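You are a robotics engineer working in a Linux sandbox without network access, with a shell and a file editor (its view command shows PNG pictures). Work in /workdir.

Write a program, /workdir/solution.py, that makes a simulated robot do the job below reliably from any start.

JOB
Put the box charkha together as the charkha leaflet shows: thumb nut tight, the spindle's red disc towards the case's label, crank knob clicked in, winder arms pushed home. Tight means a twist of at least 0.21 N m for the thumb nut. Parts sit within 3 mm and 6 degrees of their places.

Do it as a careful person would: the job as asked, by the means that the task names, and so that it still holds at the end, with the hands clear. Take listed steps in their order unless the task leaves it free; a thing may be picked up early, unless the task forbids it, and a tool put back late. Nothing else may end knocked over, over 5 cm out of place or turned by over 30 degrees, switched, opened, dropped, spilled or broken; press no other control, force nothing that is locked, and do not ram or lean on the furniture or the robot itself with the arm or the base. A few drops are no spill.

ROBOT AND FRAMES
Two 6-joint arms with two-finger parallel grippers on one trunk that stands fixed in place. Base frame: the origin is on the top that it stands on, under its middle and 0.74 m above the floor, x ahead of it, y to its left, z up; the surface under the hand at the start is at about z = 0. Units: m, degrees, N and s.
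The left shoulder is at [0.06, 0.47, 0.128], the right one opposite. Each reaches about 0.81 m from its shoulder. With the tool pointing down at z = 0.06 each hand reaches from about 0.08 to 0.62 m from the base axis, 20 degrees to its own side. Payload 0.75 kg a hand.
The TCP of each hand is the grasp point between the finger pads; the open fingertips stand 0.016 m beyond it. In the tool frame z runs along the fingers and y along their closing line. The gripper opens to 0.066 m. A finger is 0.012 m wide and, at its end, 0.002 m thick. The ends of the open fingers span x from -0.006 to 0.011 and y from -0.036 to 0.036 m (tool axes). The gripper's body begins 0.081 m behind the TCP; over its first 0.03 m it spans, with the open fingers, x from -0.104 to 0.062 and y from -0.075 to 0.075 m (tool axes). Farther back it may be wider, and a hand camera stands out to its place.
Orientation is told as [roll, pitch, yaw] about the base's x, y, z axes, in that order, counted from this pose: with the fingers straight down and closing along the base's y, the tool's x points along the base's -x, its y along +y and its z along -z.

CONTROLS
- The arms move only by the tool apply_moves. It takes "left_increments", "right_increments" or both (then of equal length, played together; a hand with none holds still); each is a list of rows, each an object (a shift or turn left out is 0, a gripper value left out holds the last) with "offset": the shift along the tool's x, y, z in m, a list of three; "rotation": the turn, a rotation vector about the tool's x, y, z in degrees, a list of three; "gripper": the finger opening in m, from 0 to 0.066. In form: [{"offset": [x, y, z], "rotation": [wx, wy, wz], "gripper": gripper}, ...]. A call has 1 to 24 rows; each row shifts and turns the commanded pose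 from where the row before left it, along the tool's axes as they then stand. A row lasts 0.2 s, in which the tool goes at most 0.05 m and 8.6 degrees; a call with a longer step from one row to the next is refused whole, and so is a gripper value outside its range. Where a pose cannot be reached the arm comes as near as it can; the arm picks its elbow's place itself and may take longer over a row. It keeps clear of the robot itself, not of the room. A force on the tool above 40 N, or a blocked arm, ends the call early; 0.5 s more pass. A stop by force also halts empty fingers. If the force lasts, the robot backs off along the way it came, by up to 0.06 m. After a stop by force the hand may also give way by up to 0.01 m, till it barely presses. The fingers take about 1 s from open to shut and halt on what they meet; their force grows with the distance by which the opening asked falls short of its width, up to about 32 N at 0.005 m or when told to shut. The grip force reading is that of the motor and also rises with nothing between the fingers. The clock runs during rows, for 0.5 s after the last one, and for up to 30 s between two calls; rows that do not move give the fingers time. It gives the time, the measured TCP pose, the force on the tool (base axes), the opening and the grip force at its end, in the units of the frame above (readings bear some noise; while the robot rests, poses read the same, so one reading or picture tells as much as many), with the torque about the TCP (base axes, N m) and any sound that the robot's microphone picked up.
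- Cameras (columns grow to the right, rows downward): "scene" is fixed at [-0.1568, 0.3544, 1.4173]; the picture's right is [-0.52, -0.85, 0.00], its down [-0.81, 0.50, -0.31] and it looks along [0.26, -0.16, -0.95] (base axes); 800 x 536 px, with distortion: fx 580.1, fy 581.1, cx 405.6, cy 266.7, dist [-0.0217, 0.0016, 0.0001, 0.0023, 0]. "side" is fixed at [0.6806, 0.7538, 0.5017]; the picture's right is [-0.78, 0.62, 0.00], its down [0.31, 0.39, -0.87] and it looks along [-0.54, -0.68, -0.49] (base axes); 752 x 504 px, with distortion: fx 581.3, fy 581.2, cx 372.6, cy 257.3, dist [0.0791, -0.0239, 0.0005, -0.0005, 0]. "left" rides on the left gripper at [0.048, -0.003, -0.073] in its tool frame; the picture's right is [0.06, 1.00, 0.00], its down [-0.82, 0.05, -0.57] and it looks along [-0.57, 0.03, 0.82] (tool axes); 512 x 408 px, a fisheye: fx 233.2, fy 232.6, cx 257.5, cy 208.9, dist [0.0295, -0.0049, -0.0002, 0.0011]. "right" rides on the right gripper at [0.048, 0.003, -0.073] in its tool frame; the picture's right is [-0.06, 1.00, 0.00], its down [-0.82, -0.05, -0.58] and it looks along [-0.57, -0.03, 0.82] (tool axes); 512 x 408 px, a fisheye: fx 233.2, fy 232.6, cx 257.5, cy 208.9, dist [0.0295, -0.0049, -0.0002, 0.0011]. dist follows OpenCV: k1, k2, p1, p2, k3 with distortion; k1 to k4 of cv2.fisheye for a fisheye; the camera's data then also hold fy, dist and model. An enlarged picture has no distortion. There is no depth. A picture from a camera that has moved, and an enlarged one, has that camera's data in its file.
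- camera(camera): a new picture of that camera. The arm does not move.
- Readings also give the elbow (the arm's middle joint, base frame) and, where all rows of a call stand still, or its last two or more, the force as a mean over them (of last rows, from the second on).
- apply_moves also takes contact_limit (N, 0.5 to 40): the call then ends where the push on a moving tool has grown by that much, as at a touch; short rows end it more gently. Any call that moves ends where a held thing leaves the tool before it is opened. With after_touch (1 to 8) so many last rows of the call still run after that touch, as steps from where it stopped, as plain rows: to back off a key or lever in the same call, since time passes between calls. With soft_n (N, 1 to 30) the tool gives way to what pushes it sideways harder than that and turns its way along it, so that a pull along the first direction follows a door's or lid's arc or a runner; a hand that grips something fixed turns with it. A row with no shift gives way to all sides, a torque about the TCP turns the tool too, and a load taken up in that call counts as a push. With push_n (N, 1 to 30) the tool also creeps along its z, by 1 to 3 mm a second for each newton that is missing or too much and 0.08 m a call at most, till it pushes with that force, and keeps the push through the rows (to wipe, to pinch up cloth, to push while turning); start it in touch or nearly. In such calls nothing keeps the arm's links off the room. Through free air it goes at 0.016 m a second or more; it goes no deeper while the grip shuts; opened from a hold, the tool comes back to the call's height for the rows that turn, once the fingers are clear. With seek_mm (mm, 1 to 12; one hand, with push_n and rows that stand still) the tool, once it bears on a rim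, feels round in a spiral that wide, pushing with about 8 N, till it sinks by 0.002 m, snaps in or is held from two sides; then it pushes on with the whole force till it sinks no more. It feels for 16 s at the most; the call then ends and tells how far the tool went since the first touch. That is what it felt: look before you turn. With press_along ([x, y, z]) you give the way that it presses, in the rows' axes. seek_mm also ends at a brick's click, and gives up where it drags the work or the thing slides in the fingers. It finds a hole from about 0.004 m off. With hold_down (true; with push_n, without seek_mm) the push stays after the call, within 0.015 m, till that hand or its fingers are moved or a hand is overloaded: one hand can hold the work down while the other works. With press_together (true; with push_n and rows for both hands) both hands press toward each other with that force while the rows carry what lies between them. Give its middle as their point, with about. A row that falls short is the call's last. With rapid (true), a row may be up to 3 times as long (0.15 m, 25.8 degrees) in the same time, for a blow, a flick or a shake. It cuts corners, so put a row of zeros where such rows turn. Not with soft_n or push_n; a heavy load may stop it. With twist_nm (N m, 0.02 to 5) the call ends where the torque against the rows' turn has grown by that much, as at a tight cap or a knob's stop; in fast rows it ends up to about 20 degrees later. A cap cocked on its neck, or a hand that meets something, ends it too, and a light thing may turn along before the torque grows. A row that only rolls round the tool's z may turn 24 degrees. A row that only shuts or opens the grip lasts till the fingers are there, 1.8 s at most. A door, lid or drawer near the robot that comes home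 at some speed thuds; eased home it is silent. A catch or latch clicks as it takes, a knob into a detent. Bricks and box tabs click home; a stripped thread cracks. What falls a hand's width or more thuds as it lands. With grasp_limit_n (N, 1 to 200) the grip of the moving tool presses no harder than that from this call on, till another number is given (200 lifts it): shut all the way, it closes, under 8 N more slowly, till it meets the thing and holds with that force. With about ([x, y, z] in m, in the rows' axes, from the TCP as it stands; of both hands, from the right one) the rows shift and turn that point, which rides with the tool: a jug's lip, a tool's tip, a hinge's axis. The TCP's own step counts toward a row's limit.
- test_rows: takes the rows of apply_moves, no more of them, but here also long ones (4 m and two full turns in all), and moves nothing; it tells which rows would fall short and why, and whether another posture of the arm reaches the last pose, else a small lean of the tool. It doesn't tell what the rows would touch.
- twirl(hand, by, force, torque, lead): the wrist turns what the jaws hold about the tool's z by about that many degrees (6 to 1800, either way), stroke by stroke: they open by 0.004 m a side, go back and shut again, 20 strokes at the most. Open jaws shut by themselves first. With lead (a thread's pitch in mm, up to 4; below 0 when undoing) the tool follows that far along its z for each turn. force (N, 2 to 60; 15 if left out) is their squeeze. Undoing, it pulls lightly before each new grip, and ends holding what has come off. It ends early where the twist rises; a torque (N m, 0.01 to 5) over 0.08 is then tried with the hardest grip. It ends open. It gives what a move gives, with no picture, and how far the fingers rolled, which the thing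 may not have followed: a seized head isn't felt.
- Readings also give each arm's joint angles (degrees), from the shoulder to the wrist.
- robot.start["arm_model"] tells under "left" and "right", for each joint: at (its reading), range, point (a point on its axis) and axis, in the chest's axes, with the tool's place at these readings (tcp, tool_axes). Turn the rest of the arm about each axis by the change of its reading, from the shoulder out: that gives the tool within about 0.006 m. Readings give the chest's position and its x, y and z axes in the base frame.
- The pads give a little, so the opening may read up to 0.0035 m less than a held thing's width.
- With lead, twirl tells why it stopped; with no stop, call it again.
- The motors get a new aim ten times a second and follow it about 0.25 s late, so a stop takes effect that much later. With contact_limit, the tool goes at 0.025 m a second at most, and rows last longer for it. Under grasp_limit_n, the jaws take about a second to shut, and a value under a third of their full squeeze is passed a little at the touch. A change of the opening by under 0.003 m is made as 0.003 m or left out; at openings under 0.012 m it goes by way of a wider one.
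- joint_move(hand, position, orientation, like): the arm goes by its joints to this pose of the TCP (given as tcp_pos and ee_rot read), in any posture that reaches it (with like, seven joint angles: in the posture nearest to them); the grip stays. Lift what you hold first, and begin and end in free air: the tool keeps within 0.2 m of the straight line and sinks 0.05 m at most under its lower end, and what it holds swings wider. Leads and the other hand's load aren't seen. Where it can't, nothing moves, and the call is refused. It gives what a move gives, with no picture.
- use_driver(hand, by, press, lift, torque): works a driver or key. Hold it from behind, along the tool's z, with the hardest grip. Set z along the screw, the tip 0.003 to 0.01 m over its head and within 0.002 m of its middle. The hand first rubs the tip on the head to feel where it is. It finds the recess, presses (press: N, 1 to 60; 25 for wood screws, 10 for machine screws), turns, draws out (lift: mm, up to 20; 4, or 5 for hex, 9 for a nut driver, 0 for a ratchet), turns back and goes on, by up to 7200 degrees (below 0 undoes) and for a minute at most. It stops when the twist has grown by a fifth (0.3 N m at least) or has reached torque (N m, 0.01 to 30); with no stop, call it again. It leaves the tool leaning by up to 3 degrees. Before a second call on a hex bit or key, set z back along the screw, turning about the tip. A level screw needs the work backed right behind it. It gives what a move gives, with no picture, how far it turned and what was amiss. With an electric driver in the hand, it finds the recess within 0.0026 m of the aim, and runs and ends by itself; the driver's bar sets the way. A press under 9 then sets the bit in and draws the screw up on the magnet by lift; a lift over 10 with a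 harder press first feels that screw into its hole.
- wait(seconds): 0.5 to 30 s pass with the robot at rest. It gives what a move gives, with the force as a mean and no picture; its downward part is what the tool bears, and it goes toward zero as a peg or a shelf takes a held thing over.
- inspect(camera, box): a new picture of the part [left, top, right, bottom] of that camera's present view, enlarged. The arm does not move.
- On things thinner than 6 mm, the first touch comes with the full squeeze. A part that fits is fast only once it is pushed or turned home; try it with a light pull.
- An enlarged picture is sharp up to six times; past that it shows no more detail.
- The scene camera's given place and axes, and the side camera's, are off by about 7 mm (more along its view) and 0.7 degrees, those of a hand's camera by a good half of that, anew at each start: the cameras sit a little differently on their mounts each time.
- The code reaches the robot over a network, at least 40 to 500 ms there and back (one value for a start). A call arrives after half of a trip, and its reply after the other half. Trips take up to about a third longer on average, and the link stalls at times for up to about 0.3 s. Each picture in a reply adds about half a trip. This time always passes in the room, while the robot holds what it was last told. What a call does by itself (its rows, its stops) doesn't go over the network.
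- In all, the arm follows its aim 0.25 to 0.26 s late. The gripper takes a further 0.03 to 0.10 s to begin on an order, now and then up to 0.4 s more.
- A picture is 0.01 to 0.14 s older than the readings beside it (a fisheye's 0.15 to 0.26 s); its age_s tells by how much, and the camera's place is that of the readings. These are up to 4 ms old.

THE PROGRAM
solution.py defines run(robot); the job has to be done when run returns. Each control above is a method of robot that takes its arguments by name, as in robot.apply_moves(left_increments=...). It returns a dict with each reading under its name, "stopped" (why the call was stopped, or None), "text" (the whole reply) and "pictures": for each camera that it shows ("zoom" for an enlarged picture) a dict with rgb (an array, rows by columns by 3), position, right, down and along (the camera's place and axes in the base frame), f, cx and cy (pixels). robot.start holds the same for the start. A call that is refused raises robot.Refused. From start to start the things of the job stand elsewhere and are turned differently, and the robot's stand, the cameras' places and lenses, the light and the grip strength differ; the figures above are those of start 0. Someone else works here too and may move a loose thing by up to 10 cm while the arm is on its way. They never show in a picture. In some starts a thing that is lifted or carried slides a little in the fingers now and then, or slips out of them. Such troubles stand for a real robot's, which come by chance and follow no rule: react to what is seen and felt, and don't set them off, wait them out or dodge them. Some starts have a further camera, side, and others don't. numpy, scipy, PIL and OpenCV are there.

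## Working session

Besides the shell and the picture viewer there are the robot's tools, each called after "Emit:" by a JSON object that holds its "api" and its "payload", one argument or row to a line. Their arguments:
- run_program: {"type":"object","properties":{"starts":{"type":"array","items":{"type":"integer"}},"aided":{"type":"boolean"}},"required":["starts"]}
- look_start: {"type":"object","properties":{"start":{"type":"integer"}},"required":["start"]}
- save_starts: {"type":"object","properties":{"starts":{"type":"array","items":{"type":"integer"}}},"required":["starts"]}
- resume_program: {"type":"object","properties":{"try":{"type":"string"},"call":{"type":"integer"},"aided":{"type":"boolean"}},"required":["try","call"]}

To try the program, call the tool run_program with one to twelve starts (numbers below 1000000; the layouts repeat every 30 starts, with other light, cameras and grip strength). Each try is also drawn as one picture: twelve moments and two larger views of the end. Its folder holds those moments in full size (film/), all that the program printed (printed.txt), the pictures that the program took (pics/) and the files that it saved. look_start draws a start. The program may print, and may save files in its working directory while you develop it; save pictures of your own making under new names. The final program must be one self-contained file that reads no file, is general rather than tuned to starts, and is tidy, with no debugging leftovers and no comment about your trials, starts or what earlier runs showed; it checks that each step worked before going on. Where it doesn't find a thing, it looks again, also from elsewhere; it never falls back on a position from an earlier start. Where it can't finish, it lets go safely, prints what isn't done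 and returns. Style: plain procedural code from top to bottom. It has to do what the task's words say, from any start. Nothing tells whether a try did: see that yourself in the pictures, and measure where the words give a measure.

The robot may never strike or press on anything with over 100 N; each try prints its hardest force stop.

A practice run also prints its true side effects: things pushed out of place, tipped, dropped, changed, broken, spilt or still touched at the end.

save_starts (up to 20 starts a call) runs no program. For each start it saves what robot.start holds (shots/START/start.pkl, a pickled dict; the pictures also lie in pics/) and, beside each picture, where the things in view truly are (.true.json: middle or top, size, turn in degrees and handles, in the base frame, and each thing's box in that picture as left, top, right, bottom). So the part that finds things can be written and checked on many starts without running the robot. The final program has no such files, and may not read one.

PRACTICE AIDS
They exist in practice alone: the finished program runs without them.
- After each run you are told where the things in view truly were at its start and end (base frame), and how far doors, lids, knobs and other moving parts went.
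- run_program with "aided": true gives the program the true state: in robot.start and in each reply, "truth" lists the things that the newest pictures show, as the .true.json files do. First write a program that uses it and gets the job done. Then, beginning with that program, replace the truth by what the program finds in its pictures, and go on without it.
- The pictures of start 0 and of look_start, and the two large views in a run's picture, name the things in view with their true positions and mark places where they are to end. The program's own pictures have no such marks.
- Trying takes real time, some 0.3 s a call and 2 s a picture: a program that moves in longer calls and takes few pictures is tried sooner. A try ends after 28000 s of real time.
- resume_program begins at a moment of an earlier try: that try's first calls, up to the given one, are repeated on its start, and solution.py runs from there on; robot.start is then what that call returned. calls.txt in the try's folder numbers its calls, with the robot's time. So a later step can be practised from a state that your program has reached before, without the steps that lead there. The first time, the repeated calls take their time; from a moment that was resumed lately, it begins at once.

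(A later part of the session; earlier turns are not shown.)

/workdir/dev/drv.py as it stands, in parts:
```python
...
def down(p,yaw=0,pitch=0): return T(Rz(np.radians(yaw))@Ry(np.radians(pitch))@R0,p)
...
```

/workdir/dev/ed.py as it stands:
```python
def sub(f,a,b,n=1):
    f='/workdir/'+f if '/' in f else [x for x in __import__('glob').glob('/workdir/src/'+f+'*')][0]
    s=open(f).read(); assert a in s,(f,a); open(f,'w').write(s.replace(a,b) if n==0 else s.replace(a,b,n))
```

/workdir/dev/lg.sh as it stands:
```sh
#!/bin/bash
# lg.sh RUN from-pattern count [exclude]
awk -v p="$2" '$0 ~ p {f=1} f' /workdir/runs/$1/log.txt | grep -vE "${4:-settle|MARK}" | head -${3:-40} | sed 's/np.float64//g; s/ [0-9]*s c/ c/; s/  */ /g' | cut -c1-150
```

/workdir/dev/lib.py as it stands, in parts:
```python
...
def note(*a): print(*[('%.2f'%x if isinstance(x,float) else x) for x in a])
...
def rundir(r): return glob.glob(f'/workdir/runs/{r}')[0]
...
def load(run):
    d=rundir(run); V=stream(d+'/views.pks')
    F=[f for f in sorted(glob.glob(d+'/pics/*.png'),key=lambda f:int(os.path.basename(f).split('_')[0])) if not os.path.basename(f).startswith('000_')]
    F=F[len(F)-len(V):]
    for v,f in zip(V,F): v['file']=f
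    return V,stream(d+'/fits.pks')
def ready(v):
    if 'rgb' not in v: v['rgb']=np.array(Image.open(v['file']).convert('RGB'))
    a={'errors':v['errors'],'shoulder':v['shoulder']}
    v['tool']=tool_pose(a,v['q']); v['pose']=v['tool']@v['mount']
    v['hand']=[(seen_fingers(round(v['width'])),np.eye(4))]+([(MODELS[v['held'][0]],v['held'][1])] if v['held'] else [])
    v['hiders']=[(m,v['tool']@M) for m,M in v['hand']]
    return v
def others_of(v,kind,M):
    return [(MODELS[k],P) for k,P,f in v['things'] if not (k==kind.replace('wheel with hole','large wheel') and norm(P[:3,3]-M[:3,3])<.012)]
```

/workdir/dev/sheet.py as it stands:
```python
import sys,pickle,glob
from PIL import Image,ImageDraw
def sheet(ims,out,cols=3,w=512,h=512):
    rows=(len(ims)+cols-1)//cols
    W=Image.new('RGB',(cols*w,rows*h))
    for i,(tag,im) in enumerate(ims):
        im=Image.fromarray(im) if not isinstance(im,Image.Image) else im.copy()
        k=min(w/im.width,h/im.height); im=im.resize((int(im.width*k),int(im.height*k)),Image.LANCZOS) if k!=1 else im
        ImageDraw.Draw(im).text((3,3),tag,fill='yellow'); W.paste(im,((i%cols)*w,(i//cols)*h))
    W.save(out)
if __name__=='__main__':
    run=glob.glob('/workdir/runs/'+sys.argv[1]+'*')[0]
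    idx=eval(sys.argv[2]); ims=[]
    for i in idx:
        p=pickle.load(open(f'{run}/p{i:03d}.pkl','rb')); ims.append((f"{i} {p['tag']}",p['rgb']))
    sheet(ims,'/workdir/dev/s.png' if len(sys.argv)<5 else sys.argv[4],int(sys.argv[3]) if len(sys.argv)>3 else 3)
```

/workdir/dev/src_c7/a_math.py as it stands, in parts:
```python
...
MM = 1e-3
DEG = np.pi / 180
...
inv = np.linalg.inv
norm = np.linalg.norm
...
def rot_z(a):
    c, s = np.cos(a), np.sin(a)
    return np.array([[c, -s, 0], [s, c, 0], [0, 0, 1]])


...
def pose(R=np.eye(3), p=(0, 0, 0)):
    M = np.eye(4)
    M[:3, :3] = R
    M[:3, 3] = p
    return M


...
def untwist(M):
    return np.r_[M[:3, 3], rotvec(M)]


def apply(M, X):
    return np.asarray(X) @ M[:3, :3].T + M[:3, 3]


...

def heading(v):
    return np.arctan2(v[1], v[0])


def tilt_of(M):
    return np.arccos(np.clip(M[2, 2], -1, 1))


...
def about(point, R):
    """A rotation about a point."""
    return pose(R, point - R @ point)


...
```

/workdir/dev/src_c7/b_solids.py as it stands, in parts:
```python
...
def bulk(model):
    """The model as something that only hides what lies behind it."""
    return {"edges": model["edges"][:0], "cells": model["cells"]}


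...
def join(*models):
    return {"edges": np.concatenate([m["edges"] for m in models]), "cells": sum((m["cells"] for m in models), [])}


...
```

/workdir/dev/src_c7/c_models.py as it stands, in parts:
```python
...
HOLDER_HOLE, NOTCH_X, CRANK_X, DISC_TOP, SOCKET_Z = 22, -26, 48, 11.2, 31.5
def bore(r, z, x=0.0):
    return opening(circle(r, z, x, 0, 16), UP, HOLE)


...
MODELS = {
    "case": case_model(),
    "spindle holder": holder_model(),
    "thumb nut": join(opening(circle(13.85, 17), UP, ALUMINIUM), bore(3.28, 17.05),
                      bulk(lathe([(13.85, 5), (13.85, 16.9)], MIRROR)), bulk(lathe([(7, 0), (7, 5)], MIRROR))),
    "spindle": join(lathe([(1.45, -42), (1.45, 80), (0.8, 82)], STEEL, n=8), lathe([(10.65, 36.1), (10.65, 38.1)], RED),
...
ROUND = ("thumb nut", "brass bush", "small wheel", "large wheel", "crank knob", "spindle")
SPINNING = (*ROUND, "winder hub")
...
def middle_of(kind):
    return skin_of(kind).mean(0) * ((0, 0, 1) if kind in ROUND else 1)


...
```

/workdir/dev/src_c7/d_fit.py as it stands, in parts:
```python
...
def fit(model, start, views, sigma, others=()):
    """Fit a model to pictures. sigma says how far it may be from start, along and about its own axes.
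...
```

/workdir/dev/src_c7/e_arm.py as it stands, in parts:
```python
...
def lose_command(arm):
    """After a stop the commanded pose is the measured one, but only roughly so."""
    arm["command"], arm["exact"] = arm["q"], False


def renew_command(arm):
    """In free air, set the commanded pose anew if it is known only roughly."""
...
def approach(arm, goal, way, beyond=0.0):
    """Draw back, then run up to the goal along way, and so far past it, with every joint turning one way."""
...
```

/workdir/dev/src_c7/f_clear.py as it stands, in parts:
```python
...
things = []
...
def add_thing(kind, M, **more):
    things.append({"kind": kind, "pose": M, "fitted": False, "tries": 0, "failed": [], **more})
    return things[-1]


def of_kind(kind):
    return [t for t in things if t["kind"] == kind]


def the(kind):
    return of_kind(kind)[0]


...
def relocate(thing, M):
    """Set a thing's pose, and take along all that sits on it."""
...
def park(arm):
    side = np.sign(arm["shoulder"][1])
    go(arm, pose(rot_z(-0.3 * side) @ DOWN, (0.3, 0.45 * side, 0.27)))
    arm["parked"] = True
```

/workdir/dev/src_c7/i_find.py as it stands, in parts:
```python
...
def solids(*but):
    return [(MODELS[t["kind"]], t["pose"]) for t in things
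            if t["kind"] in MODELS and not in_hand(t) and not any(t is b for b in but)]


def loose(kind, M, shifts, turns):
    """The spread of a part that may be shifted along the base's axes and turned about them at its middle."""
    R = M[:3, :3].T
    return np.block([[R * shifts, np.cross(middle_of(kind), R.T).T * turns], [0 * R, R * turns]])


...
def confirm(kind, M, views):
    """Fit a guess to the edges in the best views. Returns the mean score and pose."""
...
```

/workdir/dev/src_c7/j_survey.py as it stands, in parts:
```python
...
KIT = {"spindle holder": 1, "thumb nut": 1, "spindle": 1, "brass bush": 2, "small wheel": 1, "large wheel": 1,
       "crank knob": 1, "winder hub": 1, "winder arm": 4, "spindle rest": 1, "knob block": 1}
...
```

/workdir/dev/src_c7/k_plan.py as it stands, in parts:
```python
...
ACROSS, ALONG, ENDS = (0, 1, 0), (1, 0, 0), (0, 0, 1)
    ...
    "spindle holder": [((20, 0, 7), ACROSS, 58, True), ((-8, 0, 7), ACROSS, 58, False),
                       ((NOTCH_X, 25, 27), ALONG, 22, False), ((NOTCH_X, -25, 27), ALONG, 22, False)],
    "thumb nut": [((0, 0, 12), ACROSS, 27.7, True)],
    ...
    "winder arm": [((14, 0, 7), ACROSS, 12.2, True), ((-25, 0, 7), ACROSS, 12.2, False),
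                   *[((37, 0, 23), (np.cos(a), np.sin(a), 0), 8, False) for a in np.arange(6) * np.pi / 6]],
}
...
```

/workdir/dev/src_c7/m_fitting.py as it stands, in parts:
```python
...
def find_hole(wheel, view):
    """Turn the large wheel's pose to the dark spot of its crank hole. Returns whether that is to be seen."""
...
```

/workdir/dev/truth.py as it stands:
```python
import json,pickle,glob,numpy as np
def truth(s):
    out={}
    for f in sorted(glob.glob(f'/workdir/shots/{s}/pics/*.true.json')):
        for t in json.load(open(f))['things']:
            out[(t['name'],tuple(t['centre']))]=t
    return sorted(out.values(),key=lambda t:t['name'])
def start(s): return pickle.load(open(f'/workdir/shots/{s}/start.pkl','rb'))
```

```bash
cd /workdir/dev && python3 - <<'E'
from ed import sub
sub('d_','''    M, H, score = start, prior, 0.0
''','''    M, H, score, x = start, prior, 0.0, np.zeros(9)
''')
sub('d_','''            x, away = np.zeros(9), np.r_[untwist(inv(start) @ M), 0, 0, 0]
            for _ in range(4):
                w = like * weight / (1 + ((d - J @ x) / (0.35 * reach)) ** 2) ** 2
''','''            x, away = np.r_[np.zeros(6), x[6:]], np.r_[untwist(inv(start) @ M), 0, 0, 0]
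            for width in (0.8, 0.55, 0.35, 0.35) if reach == 4 else (0.35,) * 4:
                w = like * weight / (1 + ((d - J @ x) / (width * reach)) ** 2) ** 2
''')
E
cat > t_re2.py <<'E'
# refit recorded fits from their starts with old and new fit code
from lib import *
import collections
new=fit; G=dict(globals()); exec(open('/tmp/d_fit_old.py').read(),G); old=G['fit']
D=collections.defaultdict(list)
for run in sys.argv[1:]:
    V,F=load(run); seen=collections.Counter()
    for f in F:
        key=f['tag'],f['kind']; seen[key]+=1
        if seen[key]>4 or f['score']<0.5: continue
        vs=[ready(V[n]) for n in f['views']]
        if f['tag']=='grip':
            for v in vs: v['hiders']=v['hiders'][:1]
        a=(MODELS[f['kind']],f['start'],vs,f['spread'],others_of(vs[0],f['kind'],f['start']))
        M0,s0,_=old(*a); M,sc,_=new(*a)
        p=vs[0]['tool'][:3,3] if f['kind']=='case' else f['M'][:3,3]
        dp=(apply(M@inv(M0),p)-p)/MM
        D[key].append(np.r_[s0,sc-s0,norm(dp)])
        if abs(sc-s0)>0.07 or norm(dp)>1.2: print(run[-2:],f['views'],key,'%.2f %.2f'%(s0,sc),dp)
for k in sorted(D):
    a=np.array(D[k]); print(k,len(a),a.mean(0))
E
time python3 t_re2.py 026_start4{1,2,3,5,6,8,9} 026_start5{0,1} | tail -70
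```

```text
41 [199, 201] ('part', 'winder arm') 0.43 0.52 [ 0.43  0.16 -0.47]
42 [181] ('look', 'winder arm') 0.61 0.75 [ 0.12  0.09 -0.06]
43 [37] ('look', 'thumb nut') 0.70 0.79 [-0.52  0.5   0.93]
43 [40] ('look', 'thumb nut') 0.68 0.74 [-0.64  0.37  0.99]
45 [51, 52] ('part', 'thumb nut') 0.70 0.70 [-0.06  0.43  1.27]
48 [41] ('look', 'thumb nut') 0.68 0.78 [-0.02  0.41  0.46]
51 [41] ('look', 'thumb nut') 0.68 0.70 [-0.38  0.58  1.7 ]
('case', 'case') 36 [ 0.86 -0.    0.05]
('grip', 'brass bush') 36 [0.91 0.   0.01]
('grip', 'crank knob') 35 [0.79 0.   0.02]
('grip', 'large wheel') 29 [0.84 0.   0.  ]
('grip', 'small wheel') 31 [ 0.74 -0.    0.06]
('grip', 'spindle') 27 [ 0.75 -0.    0.12]
('grip', 'spindle holder') 27 [0.77 0.   0.01]
('grip', 'thumb nut') 36 [ 0.61 -0.    0.16]
('grip', 'winder arm') 36 [0.82 0.   0.02]
('grip', 'winder hub') 27 [ 0.85 -0.    0.  ]
('look', 'brass bush') 18 [ 0.89 -0.    0.05]
('look', 'crank knob') 24 [ 0.83 -0.    0.06]
('look', 'large wheel') 9 [0.9 0.  0. ]
('look', 'small wheel') 9 [0.87 0.   0.  ]
('look', 'spindle') 9 [ 0.79 -0.    0.18]
('look', 'spindle holder') 9 [ 0.83 -0.    0.01]
('look', 'thumb nut') 36 [0.69 0.02 0.36]
('look', 'winder arm') 36 [0.91 0.   0.05]
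('look', 'winder hub') 9 [0.92 0.   0.  ]
('part', 'brass bush') 18 [0.92 0.   0.01]
('part', 'crank knob') 18 [ 0.8  -0.    0.03]
('part', 'large wheel') 36 [0.87 0.   0.03]
('part', 'small wheel') 9 [ 0.73 -0.    0.02]
('part', 'spindle') 18 [ 0.8  -0.    0.17]
('part', 'spindle holder') 36 [ 0.73 -0.    0.  ]
('part', 'thumb nut') 18 [0.77 0.   0.29]
('part', 'winder arm') 36 [0.69 0.   0.07]
('part', 'winder hub') 36 [0.84 0.   0.03]
real	1m3.003s
user	2m2.265s
sys	0m0.415s
```

```bash
cd /workdir/dev && cat > t_look2.py <<'E'
from lib import *
def end_for_end(kind, M):
    return about(apply(M, middle_of(kind)) if kind == "crank knob" else M[:3, 3], rot_z(np.pi)) @ M
def details(kind):
    E=MODELS[kind]['edges']; return dict(MODELS[kind],edges=E[norm(E[:,1]-E[:,0],axis=1)<30*MM])
import collections; R=collections.defaultdict(list)
for d in sorted(glob.glob('/workdir/runs/026*')):
    run=os.path.basename(d); V,F=load(run)
    for f in F:
        if f['tag']=='look' and f['score']>0.5 and f['kind'] in ('winder arm','spindle holder','spindle','crank knob') and tilt_of(f['start'])<100*DEG:
            v=ready(V[f['views'][0]]); kind=f['kind']; o=others_of(v,kind,f['start'])
            if kind in ROUND and abs(f['start'][2,2])>.9: continue
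            def go(M,k=1): return fit(MODELS[kind],M,[v],loose(kind,M,np.array([3,3,1.5])*MM*k,np.array([1,1,3])*DEG),o)[:2]
            def det(M): return fit(details(kind),M,[v],loose(kind,M,np.array([.3,.3,.3])*MM,np.array([.1,.1,.2])*DEG),o)[1]
            A,a=go(f['M']); B,b=go(end_for_end(kind,A)); da,db=det(A),det(B)
            R[kind].append((a-b,da-db))
            if a-b<0.2 or da-db<0.2: print(run[-2:],v['n'],kind,'%.2f %.2f | %.2f %.2f'%(a,b,da,db))
for k,r in R.items(): print(k,len(r),np.percentile(r,[10,50],axis=0).T)
E
time python3 t_look2.py
```

```text
40 53 spindle 0.84 0.56 | 0.73 0.54
40 330 winder arm 0.93 0.81 | 0.84 0.30
40 333 winder arm 0.98 0.84 | 0.95 0.40
40 351 winder arm 0.95 0.76 | 0.80 0.19
41 157 winder arm 0.91 0.73 | 0.83 0.35
41 171 winder arm 0.94 0.74 | 0.86 0.29
41 223 winder arm 0.87 0.77 | 0.77 0.68
41 226 winder arm 0.94 0.80 | 0.94 0.77
42 150 winder arm 0.62 0.72 | 0.73 0.21
42 181 winder arm 0.87 0.77 | 0.84 0.33
43 53 spindle 0.79 0.53 | 0.67 0.49
43 158 winder arm 0.95 0.80 | 0.84 0.27
43 162 winder arm 0.92 0.74 | 0.79 0.31
44 204 winder arm 0.68 0.82 | 0.19 0.48
46 168 winder arm 0.90 0.74 | 0.78 0.31
46 203 winder arm 0.87 0.83 | 0.73 0.62
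46 206 winder arm 0.89 0.80 | 0.82 0.69
48 173 winder arm 0.84 0.77 | 0.70 0.54
48 176 winder arm 0.79 0.69 | 0.68 0.55
48 197 winder arm 0.97 0.78 | 0.88 0.32
49 220 winder arm 0.93 0.74 | 0.81 0.24
spindle holder 14 [[0.46 0.51]
 [0.62 0.69]]
spindle 12 [[0.27 0.29]
 [0.19 0.26]]
crank knob 30 [[0.52 0.59]
 [0.51 0.59]]
winder arm 66 [[0.1  0.27]
 [0.29 0.64]]
real	0m13.287s
user	0m26.114s
sys	0m0.056s
```

```bash
cd /workdir && for s in 41 42 43 45 46 48 49 50 51; do echo -n "$s: "; grep -E "swing|MARK fitted (crank|winder)" runs/026_start$s/log.txt | sed -E 's/.*swing //; s/.*MARK fitted.*/|/' | tr '\n' ' '; echo; done; dev/lg.sh 026_start47 "fitted brass" 60 | tail -45
```

```text
41: -13.16 -5.41 -0.95 | | 1.02 | 1.97 | 2.75 0.81 2.71 1.22 | 1.53 | 
42: -8.97 -6.60 -2.21 | | -1.59 | -3.73 -0.48 | -1.07 | 0.14 | 
43: -2.14 | | -0.36 | 0.33 | 1.85 | 1.47 | 
45: -8.54 -1.52 | | -0.16 | -0.14 | 1.99 | 2.91 -1.72 | 
46: -9.84 0.29 | | 0.54 | 5.05 1.09 | 1.51 | -1.55 | 
48: -6.72 1.32 | | -0.50 | | -21.23 -8.96 0.32 | -0.05 | 
49: -10.66 -5.51 -2.91 -1.19 | | -0.77 | -1.28 | -1.17 | -1.19 | 
50: -1.60 | | 0.51 | 0.57 | -0.73 | -0.97 | 
51: -16.78 -8.74 -1.32 | | -1.29 | -1.87 | -2.84 -0.41 | 2.20 | 
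[p77 c276] plan brass bush 0.52 right goal width 18 depth 0.39 least 3.00 tilt 7.50
[p78 c279] look brass bush [(0.93)] [ 0.2 -0.13 -0.85] [ 0.05 -0.04 -0.22]
[p78 c281] at grasp [0.46 0.33 0.45]
[p79 c285] grip brass bush 0.95 [ 0. 0.17 -0.31] [ 0.06 -0.48 0.03] w 16.90
[p81 c289] grip brass bush 0.96 [0.06 0. 0.04] [0.06 0.07 0.31] w 16.90
[p82 c290] case 0.86 [ 0.06 1.27 -1.33] [-0.4 -0.15 0.09]
[p82 c290] change [ 0.33 0.6 -1.27] [ 0.18 0.27 -0.43]
[p84 c296] grip brass bush 0.96 [-0. -0. 0.] [-0.01 -0.04 0.03] w 16.90
[p84 c296] case 0.91 [ 0.03 -0.22 0.33] [ 0.06 0.02 -0.08]
[p84 c296] change [ 0. -0.14 0.33] [-0.02 -0.01 0.05]
[p84 c297] slip on 7.74 [-0.25 -0.09 61.86] [1.3 0.1 1.3]
[p84 c300] home 0.05 [0.04 0.74 0.05] [-0.6 -0.6 7.7]
[p85 c304] case 0.94 [ 0.1 -0.99 0.05] [ 0.2 0.09 -0.02]
[p86 c305] part brass bush 0.94 [0.02 0.98 0.54] [ 0.16 -0.04 -0.02]
[p86 c305] SEATED brass bush 0.94 [0.95 0.24 0.54] [ 0.01 -0.17 -0.02]
[p86 c305] plan small wheel 0.12 right goal width 30.40 depth 0.00 least 3.00 tilt 7.50
[p87 c308] look small wheel [(0.05)] [-1.85 -4.02 0.18] [ 0. -0. -0.07]
[p87 c308] TROUBLE the small wheel is not where it was
[p89 c312] found small wheel 1.00 [ 0.34 -0.27 0.04] 179.99
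[p89 c312] TROUBLE no hand can take the small wheel
[p89 c312] TROUBLE no hand can take the small wheel
[p89 c312] TROUBLE no hand can take the small wheel
[p89 c312] TROUBLE no hand can take the small wheel
[p89 c312] TROUBLE no hand can take the small wheel
[p89 c312] TROUBLE no hand can take the small wheel
[p89 c312] CAPPED
[p89 c312] END cpu 47
```

```bash
cd /workdir && grep -h "TROUBLE\|cut short" runs/02[0-6]*/log.txt | sed -E 's/^\[[^]]*\] //' | sort | uniq -c | sort -rn | cut -c1-150 | head -40; grep -l "cut short.*\(left the\|slip\|lost\|gone\)" runs/0*/log.txt
```

```text
     23 TROUBLE the case is not seen clearly
     18 TROUBLE there is no place to put the crank knob down
      9 TROUBLE the winder arm does not go on
      6 TROUBLE no hand can take the small wheel
      4 TROUBLE the thumb nut is not to be found
      3 TROUBLE the winder arm does not sit where it should
      3 TROUBLE the thumb nut is not held as it should be
      2 cut short left None ["left hand out of reach, approached as far as the arm can: row 19 (row 19: the arm would meet the robot's body; short by 
      2 cut short left None ["left hand out of reach, approached as far as the arm can: row 1 (row 1: the arm would meet the robot's body; short by 0.
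      2 TROUBLE the winder arm sits badly in the fingers
      2 TROUBLE the thumb nut is not fast
      2 TROUBLE the fingers miss the winder arm
      2 TROUBLE the crank knob sits badly in the fingers
      2 TROUBLE the crank knob does not go on
      2 TROUBLE the brass bush is not where it was
      2 TROUBLE the brass bush is not seen clearly in the fingers
      1 cut short right stopped in row 9 (right hand): the held thing left the tool; the commanded pose is now the measured one []
      1 cut short right stopped in row 7 (right hand): the held thing left the tool; the commanded pose is now the measured one []
      1 cut short right stopped in row 4 (right hand): the held thing left the tool; the commanded pose is now the measured one []
      1 cut short right stopped in row 13 (right hand): the held thing left the tool; the commanded pose is now the measured one []
      1 cut short left stopped in row 8 (left hand): the held thing left the tool; the commanded pose is now the measured one []
      1 cut short left stopped in row 7 (left hand): the held thing left the tool; the commanded pose is now the measured one []
      1 cut short left stopped in row 6 (left hand): the held thing left the tool; the commanded pose is now the measured one []
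      1 cut short left None ["left hand out of reach, approached as far as the arm can: row 5 (row 5: the arm would meet the robot's body; short by 0.
      1 cut short left None ["left hand out of reach, approached as far as the arm can: row 19 (row 19: the arm would meet the robot's body; short by 
      1 cut short left None ["left hand out of reach, approached as far as the arm can: row 19 (row 19: the arm would meet the robot's body; short by 
      1 cut short left None ["left hand out of reach, approached as far as the arm can: row 1 (row 1: the arm would meet the robot's body; short by 0.
      1 cut short left None ["left hand out of reach, approached as far as the arm can: row 1 (row 1: the arm would meet the robot's body; short by 0.
      1 cut short left None ["left hand out of reach, approached as far as the arm can: row 1 (row 1: the arm would meet the robot's body; short by 0.
      1 cut short left None ["left hand out of reach, approached as far as the arm can: row 1 (row 1: the arm would meet the robot's body; short by 0.
      1 cut short left None ["left hand out of reach, approached as far as the arm can: row 1 (row 1: the arm would meet the robot's body; short by 0.
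      1 cut short left None ["left hand out of reach, approached as far as the arm can: row 1 (row 1: the arm would meet the robot's body; short by 0.
      1 TROUBLE the winder hub is not seen clearly
      1 TROUBLE the winder hub does not sit where it should
      1 TROUBLE the winder arm is turned
      1 TROUBLE the winder arm is not where it was
      1 TROUBLE the thumb nut takes only 0.03 N m
      1 TROUBLE the thumb nut sits askew in the fingers
      1 TROUBLE the thumb nut is not where it was
      1 TROUBLE the spindle holder is not where it was
runs/021_start19/log.txt
runs/023_start34/log.txt
runs/023_start37/log.txt
runs/023_start38/log.txt
runs/026_start40/log.txt
runs/026_start51/log.txt
```

```bash
cd /workdir && for r in 021_start19 023_start34 023_start37 023_start38 026_start40 026_start51; do echo "== $r"; grep -B2 -A3 "left the tool" runs/$r/log.txt | sed 's/np.float64//g; s/ [0-9]*s c/ c/; s/  */ /g' | cut -c1-110 | grep -v MARK; grep -A12 "left the tool" runs/$r/replies.txt | grep -E "^(heard|(left|right)_tcp_pos)" | tr '\n' ' '; echo; done
```

```text
== 021_start19
[p37 c93] at grasp [ 0.31 -0.76 -1.13] [-0.01 -0.2 0.1 ]
[p38 c97] grip thumb nut 0.62 [ 0.53 -0.26 -0.07] [-0.02 0.14 -0.02] w 26.40
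[p38 c98] cut short right stopped in row 9 (right hand): the held thing left the tool; the commanded pose is n
[p38 c98] TROUBLE the right hand was stopped on its way (stopped in row 9 (right hand): the held thing left th

== 023_start34
[p30 c69] grip spindle holder 0.74 [0.39 0.32 0.4 ] [ 0.17 0.1 -0.42] w 57.30
[p30 c70] cut short left stopped in row 6 (left hand): the held thing left the tool; the commanded pose is now
[p30 c70] TROUBLE the left hand was stopped on its way (stopped in row 6 (left hand): the held thing left the 
[p32 c76] found spindle holder 0.70 [0.25 0.3 0. ] 0.01
[p32 c76] plan spindle holder 0.63 left goal width 58 depth 0.39 least 3.00 tilt 7.51
--
[p105 c417] settle [ 1.06 0.39 -0.34] 0.30 [-0.35 0.34 -0.22 0.1 0.07 -0.58]
[p105 c418] at grasp [-0.25 -0.93 -0.26]
[p105 c420] cut short right stopped in row 4 (right hand): the held thing left the tool; the commanded pose is
[p105 c420] TROUBLE the right hand was stopped (stopped in row 4 (right hand): the held thing left the tool; t
[p107 c426] found large wheel 0.66 [ 0.13 -0.29 0. ] 0.00
[p109 c430] part large wheel 0.96 [1.05 0.58 0.85] [0.02 0.15 0. ]
left_tcp_pos: [0.27, 0.2883, 0.0768] right_tcp_pos: [0.2935, -0.4488, 0.2714] left_tcp_pos: [0.299, 0.4477, 0.28] right_tcp_pos: [0.1224, -0.2953, 0.0533] 
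== 023_start37
[p62 c233] TROUBLE the case is not seen clearly
[p62 c235] cut short left stopped in row 7 (left hand): the held thing left the tool; the commanded pose is no
[p62 c235] TROUBLE the left hand was stopped on its way (stopped in row 7 (left hand): the held thing left the
[p64 c243] case again [(0.07930268141440071), (0.8881845488740191)] [0.08 0.07 0. ]
[p86 c290] cut short left None ["left hand out of reach, approached as far as the arm can: row 19 (row 19: the
left_tcp_pos: [0.2567, 0.1482, 0.0597] right_tcp_pos: [0.2894, -0.4585, 0.2729] left_tcp_pos: [0.2582, 0.1337, 0.0556] right_tcp_pos: [0.2894, -0.4585, 0.2729] left_tcp_pos: [0.3436, 0.2097, 0.1066] right_tcp_pos: [0.2919, -0.457, 0.2726] 
== 023_start38
[p102 c361] TROUBLE there is no place to put the crank knob down
[p102 c362] cut short right stopped in row 13 (right hand): the held thing left the tool; the commanded pose i
[p102 c362] TROUBLE the right hand was stopped on its way (stopped in row 13 (right hand): the held thing left
[p102 c362] END cpu 53

== 026_start40
[p367 c1229] grip winder arm 0.93 [ 0.6 -0.13 -0.07] [-0.08 -0.17 -0.5 ] w 11.00
[p367 c1230] cut short left stopped in row 8 (left hand): the held thing left the tool; the commanded pose is 
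[p367 c1230] TROUBLE the left hand was stopped on its way (stopped in row 8 (left hand): the held thing left t
[p367 c1230] CAPPED
[p367 c1230] END cpu 116

== 026_start51
[p109 c363] at grasp [1.15 1.03 0.24]
[p110 c367] grip crank knob 0.80 [0.63 0.62 0.23] [ 0.04 0.5 -0.09] w 16.30
[p110 c369] cut short right stopped in row 7 (right hand): the held thing left the tool; the commanded pose is
[p110 c369] TROUBLE the right hand was stopped on its way (stopped in row 7 (right hand): the held thing left 
[p112 c375] found crank knob 0.95 [ 0.34 -0.17 0.01] 86.35
[p114 c379] part large wheel 0.84 [ 0.95 -1.14 -0.06] [-0.07 -0.03 0. ]
left_tcp_pos: [0.296, 0.4483, 0.2691] right_tcp_pos: [0.2994, -0.1746, 0.039] 
```

```bash
cd /workdir/dev && cat t_plan.py truth.py; python3 - <<'E'
from truth import truth
import numpy as np
for s in range(30):
    o=[(t['name'],np.round(t['centre'][:2],2).tolist(),round(t['yaw'])) for t in truth(s) if t['centre'][0]<0.1 and any(k in t['name'] for k in('spindle','nut','bush','wheel','knob','winder'))]
    n=sum(any(k in t['name'] for k in('spindle','nut','bush','wheel','knob','winder')) for t in truth(s))
    print(s,n,o)
E
```

```text
from lib import *
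def layout(s):
    arms.clear(); things.clear(); st=start_of(s)
    for n in ('left','right'):
        arms[n]={'name':n,'shoulder':np.add(st["arm_model"][n]["point"][1], st["chest position"]),'errors':np.zeros(9),'held':None,'q':np.zeros(6)}
    add_thing("mast", np.eye(4)); C=true_case(s); add_thing("case",C)
    for arm in arms.values(): add_thing("arm base", shift(*arm["shoulder"][:2], 0))
    for n,M,t in true_things(s,C):
        if n=='crank knob': M=M@shift(0,0,0)@pose(rot_z(np.pi))@stances(n)[0]; M=about(apply(M,middle_of(n)),rot_z(t['yaw']*DEG-heading(M[:,2])))@M
        if n=='spindle': continue
        add_thing(n,M)
        if n=='spindle rest': add_thing('spindle',M@ON_REST)
    x0=C[0,3]+.245
    add_thing('strangers',np.eye(4),points=np.array([(x0+d,C[1,3]+y,min(.28,d*1.4)) for d in np.arange(0,.25,.008) for y in np.arange(-.19,.19,.008)]))
    return C
import lib
lib.robot_allows=lambda *a:True
if __name__=='__main__':
  for s in eval(sys.argv[1]):
    C=layout(s); out=[]
    H=C@shift(*np.array([STUD_X-22,0,16])*MM); U=C@shift(TALL_X*MM,0,.068); W=C@shift(SHORT_X*MM,0,.028)@pose(rot_z(-np.pi/4))
    S=[('spindle holder',[spot(H,UP,.026)]),('thumb nut',[spot(C@shift(STUD_X*MM,0,.0277),UP,.015)]),('spindle',[spot(H@pose(rot_x(np.pi/2),np.array([-26,0,35.3])*MM),UP,.018)]),
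       ('brass bush',[spot(C@shift(TALL_X*MM,0,.016),UP,.07),spot(C@shift(SHORT_X*MM,0,.016),UP,.05)]),('small wheel',[spot(C@shift(TALL_X*MM,0,.028),UP,.058)]),('large wheel',[spot(W,UP,.038)]),
       ('crank knob',[spot(W@shift(.048,0,.0015),UP,.01)]),('winder hub',[spot(U,UP,.018)]),('winder arm',[spot(U@pose(rot_z(k*np.pi/2))@shift(.051,0,.0255),(U@pose(rot_z(k*np.pi/2)))[:3,0],.018) for k in range(4)])]
    for kind,seats in S:
      for t in of_kind(kind):
        t0=time.time(); L=[]; lib.note=lambda *a:L.append(a); txt=[]
        try:
            for k in range(4):
                arm,hold,M,stop=plan_carry(t,seats); a=L[-1]; txt.append('%s%.1f/%d%s'%(a[3][0],a[2],a[-1],'' if a[-3]==3 else '!%d'%a[-3]))
                if stop is None: break
                t['pose']=stop['pose']
            c,M,sp=best_reach(arm,hold,site(t,seats)); t['pose']=sp['pose']; seats=[x for x in seats if norm(x['pose'][:3,3]-sp['pose'][:3,3])>.005]
            if len(txt)>1 or a[2]>1.5 or time.time()-t0>8: out.append('%s %s %.0fs'%(kind.split()[-1],'>'.join(txt),time.time()-t0))
        except Trouble as e: out.append('FAIL %s %s %.0fs'%(e,np.round(t['pose'][:2,3]*100),time.time()-t0)); t['pose']=seats[0]['pose']; seats=seats[1:]
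    print(s,' | '.join(out),flush=True)
import json,pickle,glob,numpy as np
def truth(s):
    out={}
    for f in sorted(glob.glob(f'/workdir/shots/{s}/pics/*.true.json')):
        for t in json.load(open(f))['things']:
            out[(t['name'],tuple(t['centre']))]=t
    return sorted(out.values(),key=lambda t:t['name'])
def start(s): return pickle.load(open(f'/workdir/shots/{s}/start.pkl','rb'))
0 15 [('brass bush', [0.08, 0.06], -117), ('thumb nut', [0.1, -0.09], -148), ('winder arm', [0.04, 0.33], -136), ('winder arm', [0.03, 0.11], 73)]
1 13 []
2 15 [('large wheel', [0.08, -0.21], 87), ('winder arm', [0.08, 0.07], 168)]
3 15 [('winder arm', [0.06, 0.2], -41), ('winder arm', [0.09, 0.31], 81)]
4 15 [('winder arm', [0.07, 0.32], -39)]
5 15 [('winder hub', [0.03, 0.28], -121)]
6 13 [('brass bush', [0.09, 0.08], -163)]
7 14 [('large wheel', [0.09, -0.27], 164), ('winder arm', [0.1, 0.16], -133)]
8 15 []
9 15 [('winder arm', [0.1, 0.27], -108)]
10 15 [('thumb nut', [0.06, -0.14], -101), ('winder arm', [0.04, 0.18], 134), ('winder arm', [0.1, 0.32], -91)]
11 15 []
12 15 []
13 15 []
14 15 []
15 15 [('large wheel', [0.08, -0.27], 50), ('winder arm', [0.08, -0.08], -107), ('winder arm', [0.01, 0.12], -148)]
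16 14 [('brass bush', [0.06, -0.05], 173), ('winder arm', [0.05, 0.28], -97), ('winder arm', [0.1, 0.24], -97)]
17 15 [('spindle holder', [0.05, 0.15], 126), ('winder arm', [0.02, 0.27], 88)]
18 15 [('winder arm', [0.07, 0.24], 119)]
19 15 []
20 15 [('winder arm', [0.04, 0.29], 178), ('winder arm', [0.09, 0.1], 137)]
21 15 []
22 15 [('winder arm', [0.09, 0.15], -163)]
23 15 [('brass bush', [0.09, 0.03], -134), ('winder arm', [0.09, 0.21], -101), ('winder hub', [-0.0, 0.27], 159)]
24 15 [('large wheel', [0.07, -0.24], -169)]
25 15 [('brass bush', [0.06, 0.06], -100), ('winder arm', [0.07, 0.24], -163)]
26 15 [('large wheel', [0.05, -0.25], 12), ('spindle holder', [0.02, 0.19], -148)]
27 15 []
28 15 []
29 15 [('spindle holder', [-0.0, 0.27], -49)]
```

```bash
cd /workdir/dev && python3 - <<'E'
from ed import sub
# 1 command after stops
sub('f_','''            park(other)
    arm["parked"] = False
''','''            park(other)
    if arm["parked"]:
        lose_command(arm)
        renew_command(arm)
    arm["parked"] = False
''')
sub('e_','''"""After a stop the commanded pose is the measured one, but only roughly so."""''','''"""After a stop of either hand the commanded pose is the measured one, but only roughly so."""''')
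sub('e_','''    for attempt in range(3):
        approach(arm, goal, way)''','''    for attempt in range(4):
        approach(arm, goal, way)''')
sub('e_','''        arm["trim"] = np.clip(arm["trim"] + (q - arm["q"]) / (attempt + 2), -2 * DEG, 2 * DEG)
        if max(aside, 0.07 * turned, abs(off @ way) / 2) < tolerance:
''','''        gain = 0.8 if norm(off) > 2.5 * MM else 1 / (attempt + 2)
        arm["trim"] = np.clip(arm["trim"] + gain * (q - arm["q"]), -2 * DEG, 2 * DEG)
        if max(aside, 0.07 * turned, abs(off @ way) / 2) < tolerance * (1.5 if attempt > 1 else 1):
''')
# 5 stances
sub('c_','''SPINNING = (*ROUND, "winder hub")
''','''SPINNING = (*ROUND, "winder hub")
REVERSIBLE = ("brass bush", "small wheel")
''')
sub('c_','''@lru_cache(None)
def stances(kind):''','''def alike(kind, a, b):
    """Whether a part stands in the same way with either of these directions of its own frame up."""
    if kind in REVERSIBLE:
        return abs(abs(a[2]) - abs(b[2])) < 0.1
    return abs(a[2] - b[2]) < 0.1 if kind in SPINNING else a @ b > 0.96


def end_for_end(kind, M):
    return about(apply(M, middle_of(kind)) if kind == "crank knob" else M[:3, 3], rot_z(np.pi)) @ M


@lru_cache(None)
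def details_of(kind):
    """A model's short edges alone: they tell its ends apart."""
    edges = MODELS[kind]["edges"]
    return dict(MODELS[kind], edges=edges[norm(edges[:, 1] - edges[:, 0], axis=1) < 30 * MM])


@lru_cache(None)
def stances(kind):''')
sub('c_','''        if steady[k] and not any(abs(down[k, 2] + M[2, 2]) < 0.1 if kind in ROUND else -M[2, :3] @ down[k] > 0.96
                                 for M in found):''','''        if steady[k] and height[k] < 2.4 * height.min() and not any(alike(kind, -down[k], M[2, :3]) for M in found):''')
# 4 flips
sub('l_','''    lean = 0.3 if any(M[2, :3] @ stance[2, :3] > 0.999 for stance in stances(kind)) or "seat" in thing else 2
    fits = []
    for turn in (0,) if kind in ROUND and abs(M[2, 2]) > 0.9 else (0, np.pi):
        start = about(apply(M, middle_of(kind)), rot_z(turn)) @ M
        spread = loose(kind, start, np.array([3, 3, 1.5]) * MM, np.array([lean, lean, 3]) * DEG)
        seen, score, _ = fit(MODELS[kind], start, [view], spread, solids(thing))
        fits.append((score - 0.03 * turn, seen))
    score, seen = max(fits, key=lambda f: f[0])
''','''    level = any(M[2, :3] @ stance[2, :3] > 0.999 for stance in stances(kind)) or "seat" in thing
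    lean = 2 if not level else 0.3 if kind in SPINNING else 1
    start, fits = M, []
    for flips in range(1 if kind in SPINNING and abs(M[2, 2]) > 0.9 or "seat" in thing else 3):
        spread = loose(kind, start, np.array([3, 3, 1.5]) * MM, np.array([lean, lean, 3]) * DEG)
        seen, score, _ = fit(MODELS[kind], start, [view], spread, solids(thing))
        ends = fit(details_of(kind), seen, [view], spread / 10, solids(thing))[1]
        fits.append((score + ends - 0.03 * (flips > 0), score, seen))
        start = end_for_end(kind, seen)
    _, score, seen = max(fits, key=lambda f: f[0])
''')
sub('l_','''[round(f[0], 2) for f in fits], (seen''','''np.array([f[:2] for f in fits]).ravel(), (seen''')
sub('i_','''            flips = (0,) if kind in ROUND and abs(M[2, 2]) > 0.999 else (0, np.pi)
            score, M = max((confirm(kind, about(apply(M, middle_of(kind)), rot_z(a)) @ M, views) for a in flips),
                           key=lambda f: f[0])
''','''            score, M = confirm(kind, M, views)
            if kind not in SPINNING or abs(M[2, 2]) < 0.9:
                score, M = max((score, M), confirm(kind, end_for_end(kind, M), views), key=lambda f: f[0])
''')
# 2 hole
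sub('m_','''    relocate(wheel, wheel["pose"] @ pose(rot_z(angle)))
    return True
''','''    M = wheel["pose"] @ pose(rot_z(angle))
    finer, score, _ = fit(CRANK_HOLE, M, [view], [0.4 * MM, 0.4 * MM, 0.01 * MM, 1e-4, 1e-4, 1.2 * DEG])
    note("  hole fit", score, untwist(inv(M) @ finer) / np.array([MM] * 3 + [DEG] * 3))  #DBG
    relocate(wheel, finer if score > 0.6 else M)
    return True
''')
sub('c_','''ON_REST = ''','''CRANK_HOLE = join(bulk(MODELS["large wheel"]), bore(3.2, DISC_TOP, CRANK_X))
ON_REST = ''')
sub('m_','abs(error) < 2.5 * DEG or','abs(error) < 2 * DEG or')
E
cat > t.py <<'E'
from lib import *
for k in KIT: print(k,[round(np.degrees(tilt_of(M))) for M in stances(k)])
for run in ('026_start40','026_start41','026_start42','026_start49'):
    V,F=load(run); L=[l for l in open(rundir(run)+'/log.txt') if '  hole' in l][:5]
    for l in L:
        n=int(l.split()[0][2:])-1; v=ready(V[n]); things.clear()
        for k,P,f in V[n+1]['things']: add_thing(k,P)
        if of_kind('large wheel'): print(run,n,end=' '); find_hole(the('large wheel'),v)
E
python3 t.py; (time python3 t_plan.py "range(0,15)" > o1.txt 2>&1 &) ; time python3 t_plan.py "range(15,30)" > o2.txt 2>&1; sleep 20; cat o1.txt o2.txt
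```

```text
spindle holder [0, 147, 90, 90, 92]
thumb nut [0, 180, 36, 90]
spindle [86]
brass bush [0, 90]
small wheel [0, 90]
large wheel [0]
crank knob [86, 180]
winder hub [0, 180, 90, 64, 45]
winder arm [0, 90, 90]
spindle rest [0, 115, 115]
knob block [0, 180, 90, 90]
026_start40 166   hole 4.13 0.00 1.00
  hole fit 1.00 [ 0.13  0.02  0.   -0.    0.    0.12]
026_start40 180   hole 4.17 0.00 1.00
  hole fit 1.00 [ 0.27 -0.    0.   -0.    0.   -0.01]
026_start40 186   hole 2.52 0.40 0.83
  hole fit 1.00 [-0.5  -0.01  0.   -0.   -0.   -0.07]
026_start40 190   hole 1.39 0.00 0.61
  hole fit 0.24 [-0.12 -0.02  0.    0.   -0.   -0.11]
026_start40 194   hole 1.48 0.00 0.62
  hole fit 0.24 [-0.19 -0.01  0.    0.   -0.   -0.1 ]
026_start41 95   hole 3.92 0.40 1.00
  hole fit 1.00 [ 0.16 -0.    0.    0.    0.   -0.01]
026_start41 106   hole 4.21 0.00 1.00
  hole fit 0.97 [ 0.21  0.    0.    0.   -0.   -0.  ]
026_start41 116   hole 2.74 0.40 0.89
  hole fit 1.00 [ 0.13 -0.    0.   -0.    0.   -0.02]
026_start41 120   hole 0.12 3.20 0.67
026_start41 124   hole 2.69 0.40 0.91
  hole fit 1.00 [ 0.25 -0.    0.   -0.    0.   -0.03]
026_start42 97   hole 4.29 0.00 1.00
  hole fit 0.94 [-0.04  0.01 -0.   -0.    0.    0.08]
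026_start42 108   hole 3.97 0.00 1.00
  hole fit 1.00 [ 0.18  0.01  0.   -0.    0.    0.04]
026_start42 113   hole 4.07 0.00 1.00
  hole fit 0.93 [ 0.15  0.01  0.   -0.    0.    0.06]
026_start42 119   hole 3.58 0.40 0.83
  hole fit 1.00 [ 0.3  -0.    0.   -0.    0.   -0.01]
026_start42 123   hole 0.04 282.00 0.67
026_start49 92   hole 4.24 0.00 1.00
  hole fit 1.00 [ 0.12 -0.01  0.    0.    0.   -0.04]
026_start49 103   hole 3.87 0.00 1.00
  hole fit 1.00 [ 0.22  0.01  0.   -0.    0.    0.05]
026_start49 113   hole 2.06 0.40 0.76
  hole fit 0.17 [-0.05 -0.01  0.    0.   -0.   -0.05]
026_start49 117   hole 0.23 359.60 0.64
026_start49 121   hole 2.13 359.60 0.84
  hole fit 0.11 [ 0.02  0.01 -0.   -0.    0.    0.12]
0 nut r2.3/22>l0.2/0 5s | bush r2.8/37 5s | knob r4.2/18>r2.4/33 10s | arm r4.9/37!0>r0.2/0 7s | arm l3.4/37>l0.2/0 5s | arm l3.7/37>l0.6/15 5s
1 knob l3.8/3>l2.4/41 7s | arm l1.6/29 1s
2 nut r1.5/0>l0.2/0 4s | knob l4.1/3>l2.4/41 11s | arm l3.8/37>l0.2/0 5s
3 nut r1.5/0>l0.2/0 4s | knob l4.2/18>l2.4/41 11s | arm l2.2/15>l0.2/0 5s | arm l1.9/7>l0.2/0 5s | arm l2.5/15>l0.6/15 4s
4 nut r1.5/0>l0.2/0 4s | knob r5.0/30>r2.4/33 10s | arm l3.1/22>l0.2/0 6s | arm l1.9/7>l0.2/0 4s
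5 nut r1.5/0>l0.2/0 5s | knob l3.8/3>l2.4/41 6s | hub l1.9/37 1s | arm l2.5/22>l0.2/0 6s
6 nut l1.6/15>l0.1/0 3s | knob l4.4/41 1s
7 nut r1.5/0>l0.2/0 5s | knob r3.7/3>r2.4/33 10s | arm l3.4/30>l0.6/15 4s
8 nut r1.5/0>l0.2/0 4s | knob r3.7/3>r2.4/33 10s
9 nut r1.6/7>l0.2/0 4s | knob r2.4/33 2s | arm l2.5/22>l0.2/0 7s
10 nut r2.6/29>l0.2/0 4s | knob r4.6/18>r2.4/33 7s | arm l3.6/37>l0.2/0 6s | arm l2.3/7>l0.6/15 4s
11 nut r1.5/0>l0.2/0 4s | knob r4.1/3>r2.4/33 6s | arm l2.0/15>l0.2/0 4s
12 holder l2.0/0>l0.4/0 2s | nut r1.5/0>l0.2/0 4s | knob r2.4/33 2s
13 nut l1.8/15>l0.1/0 3s | knob l4.1/11>l2.4/41 10s | arm l1.9/7>l0.2/0 5s
14 nut l1.6/15>l0.1/0 2s | knob r3.7/3>r2.4/33 10s
15 nut r1.5/0>l0.2/0 4s | knob r4.3/3>r2.4/33 7s | arm r2.8/30>r0.2/0 6s | arm l4.0/37>l0.2/0 6s
16 nut r1.5/0>l0.2/0 4s | bush r3.9/37>l0.5/0 6s | knob r3.7/3>r2.4/33 6s | arm l2.5/22>l0.2/0 5s | arm l2.0/15>r0.2/0 6s | arm l1.6/22 1s
17 holder l2.6/22>l0.4/0 2s | nut r1.5/0>l0.2/0 3s | knob l3.7/3>l2.4/41 6s | arm l3.3/29>l0.6/15 5s
18 nut r1.5/0>l0.2/0 4s | knob r2.5/41 2s | arm l2.3/22>l0.2/0 3s
19 nut r1.5/0>l0.2/0 5s | knob r4.1/3>r2.4/33 9s
20 nut l2.0/22>l0.1/0 3s | knob r4.0/11>r2.4/33 7s | arm l3.3/30>l0.6/15 4s
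21 nut r1.5/0>l0.2/0 5s | knob r4.0/3>r2.4/33 10s | arm l1.9/7>l0.2/0 3s
22 nut r1.5/0>l0.2/0 5s | knob r3.7/3>r2.4/33 10s | arm l2.0/15>l0.2/0 5s
23 nut r1.5/0>l0.2/0 4s | bush l3.2/30>l0.4/0 7s | knob l3.7/3>l2.4/41 10s | hub l2.8/45 1s | arm l1.9/30 1s
24 nut r1.5/0>l0.2/0 4s | knob r2.8/26 3s | arm l2.8/29>l0.2/0 6s
25 nut r1.5/0>l0.2/0 4s | bush l3.8/37>l0.4/0 11s | knob l3.7/3>l2.4/41 10s
26 holder l4.3/37>l0.6/0 1s | nut r1.5/0>l0.2/0 5s | knob r2.4/33 2s
27 nut r1.5/0>l0.2/0 4s | knob r4.2/3>r2.4/33 6s | arm l2.4/15>l0.6/15 4s
28 nut r1.5/0>l0.2/0 4s | knob r2.4/33 2s | arm l1.8/7>l0.2/7 5s
29 FAIL no hand can take the spindle holder [-0. 27.] 0s | nut r1.5/0>l0.2/0 3s | knob r4.0/11>r2.4/33 7s
real	8m43.423s
user	8m41.143s
sys	0m0.127s

real	8m58.476s
user	8m54.530s
sys	0m0.073s
```

```bash
cd /workdir/dev && python3 - <<'E'
from ed import sub
sub('k_','''                       ((NOTCH_X, 25, 27), ALONG, 22, False), ((NOTCH_X, -25, 27), ALONG, 22, False)],''','''                       *[((NOTCH_X, y, 27), level(a), 22.5, False) for y in (25, -25) for a in (0, 20, -20, 38, -38)]],''')
sub('k_','''*[((37, 0, 23), (np.cos(a), np.sin(a), 0), 8, False) for a in np.arange(6) * np.pi / 6]],''','''*[((37, 0, 23), level(a), 8, False) for a in range(0, 180, 30)]],''')
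sub('a_','''def heading(v):''','''def level(degrees):
    return np.cos(degrees * DEG), np.sin(degrees * DEG), 0


def heading(v):''')
sub('l_','''    level = any(''','''    flat = any(''')
sub('l_','''2 if not level else''','''2 if not flat else''')
sub('dev/t_plan.py','''      for t in of_kind(kind):''','''      for t in of_kind(kind) if len(sys.argv)<3 or sys.argv[2] in kind else ():''')
E
grep -n "level" ../src/*.py | grep -v "level(" | head; time python3 t_plan.py "[29,26,17,12]" holder
```

```text
../src/d_fit.py:113:def toned(view, level=0):
../src/d_fit.py:115:    levels = view.setdefault("tones", [])
../src/d_fit.py:116:    while len(levels) <= level:
../src/d_fit.py:117:        levels.append(cv2.pyrDown(levels[-1]) if levels else tones(view["rgb"]))
../src/d_fit.py:118:    return levels[level]
../src/d_fit.py:150:            level = int(np.clip(np.ceil(np.log2(reach / 3.5)), 0, 4))
../src/d_fit.py:152:            at = (u + (x @ J.reshape(-1, 6).T).reshape(len(x), -1, 2)) / 2 ** level
../src/d_fit.py:153:            image = toned(view, level)
../src/k_plan.py:53:    """The pose of a round part that lies on its side, rolled so that its y is level."""
29 holder l3.8/30>l0.4/0 6s
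26 holder l3.8/37>l0.5/0 2s
17 holder l2.6/22>l0.4/0 4s
12 holder l1.9/0>l0.4/0 6s
real	0m18.811s
user	0m18.886s
sys	0m0.068s
```

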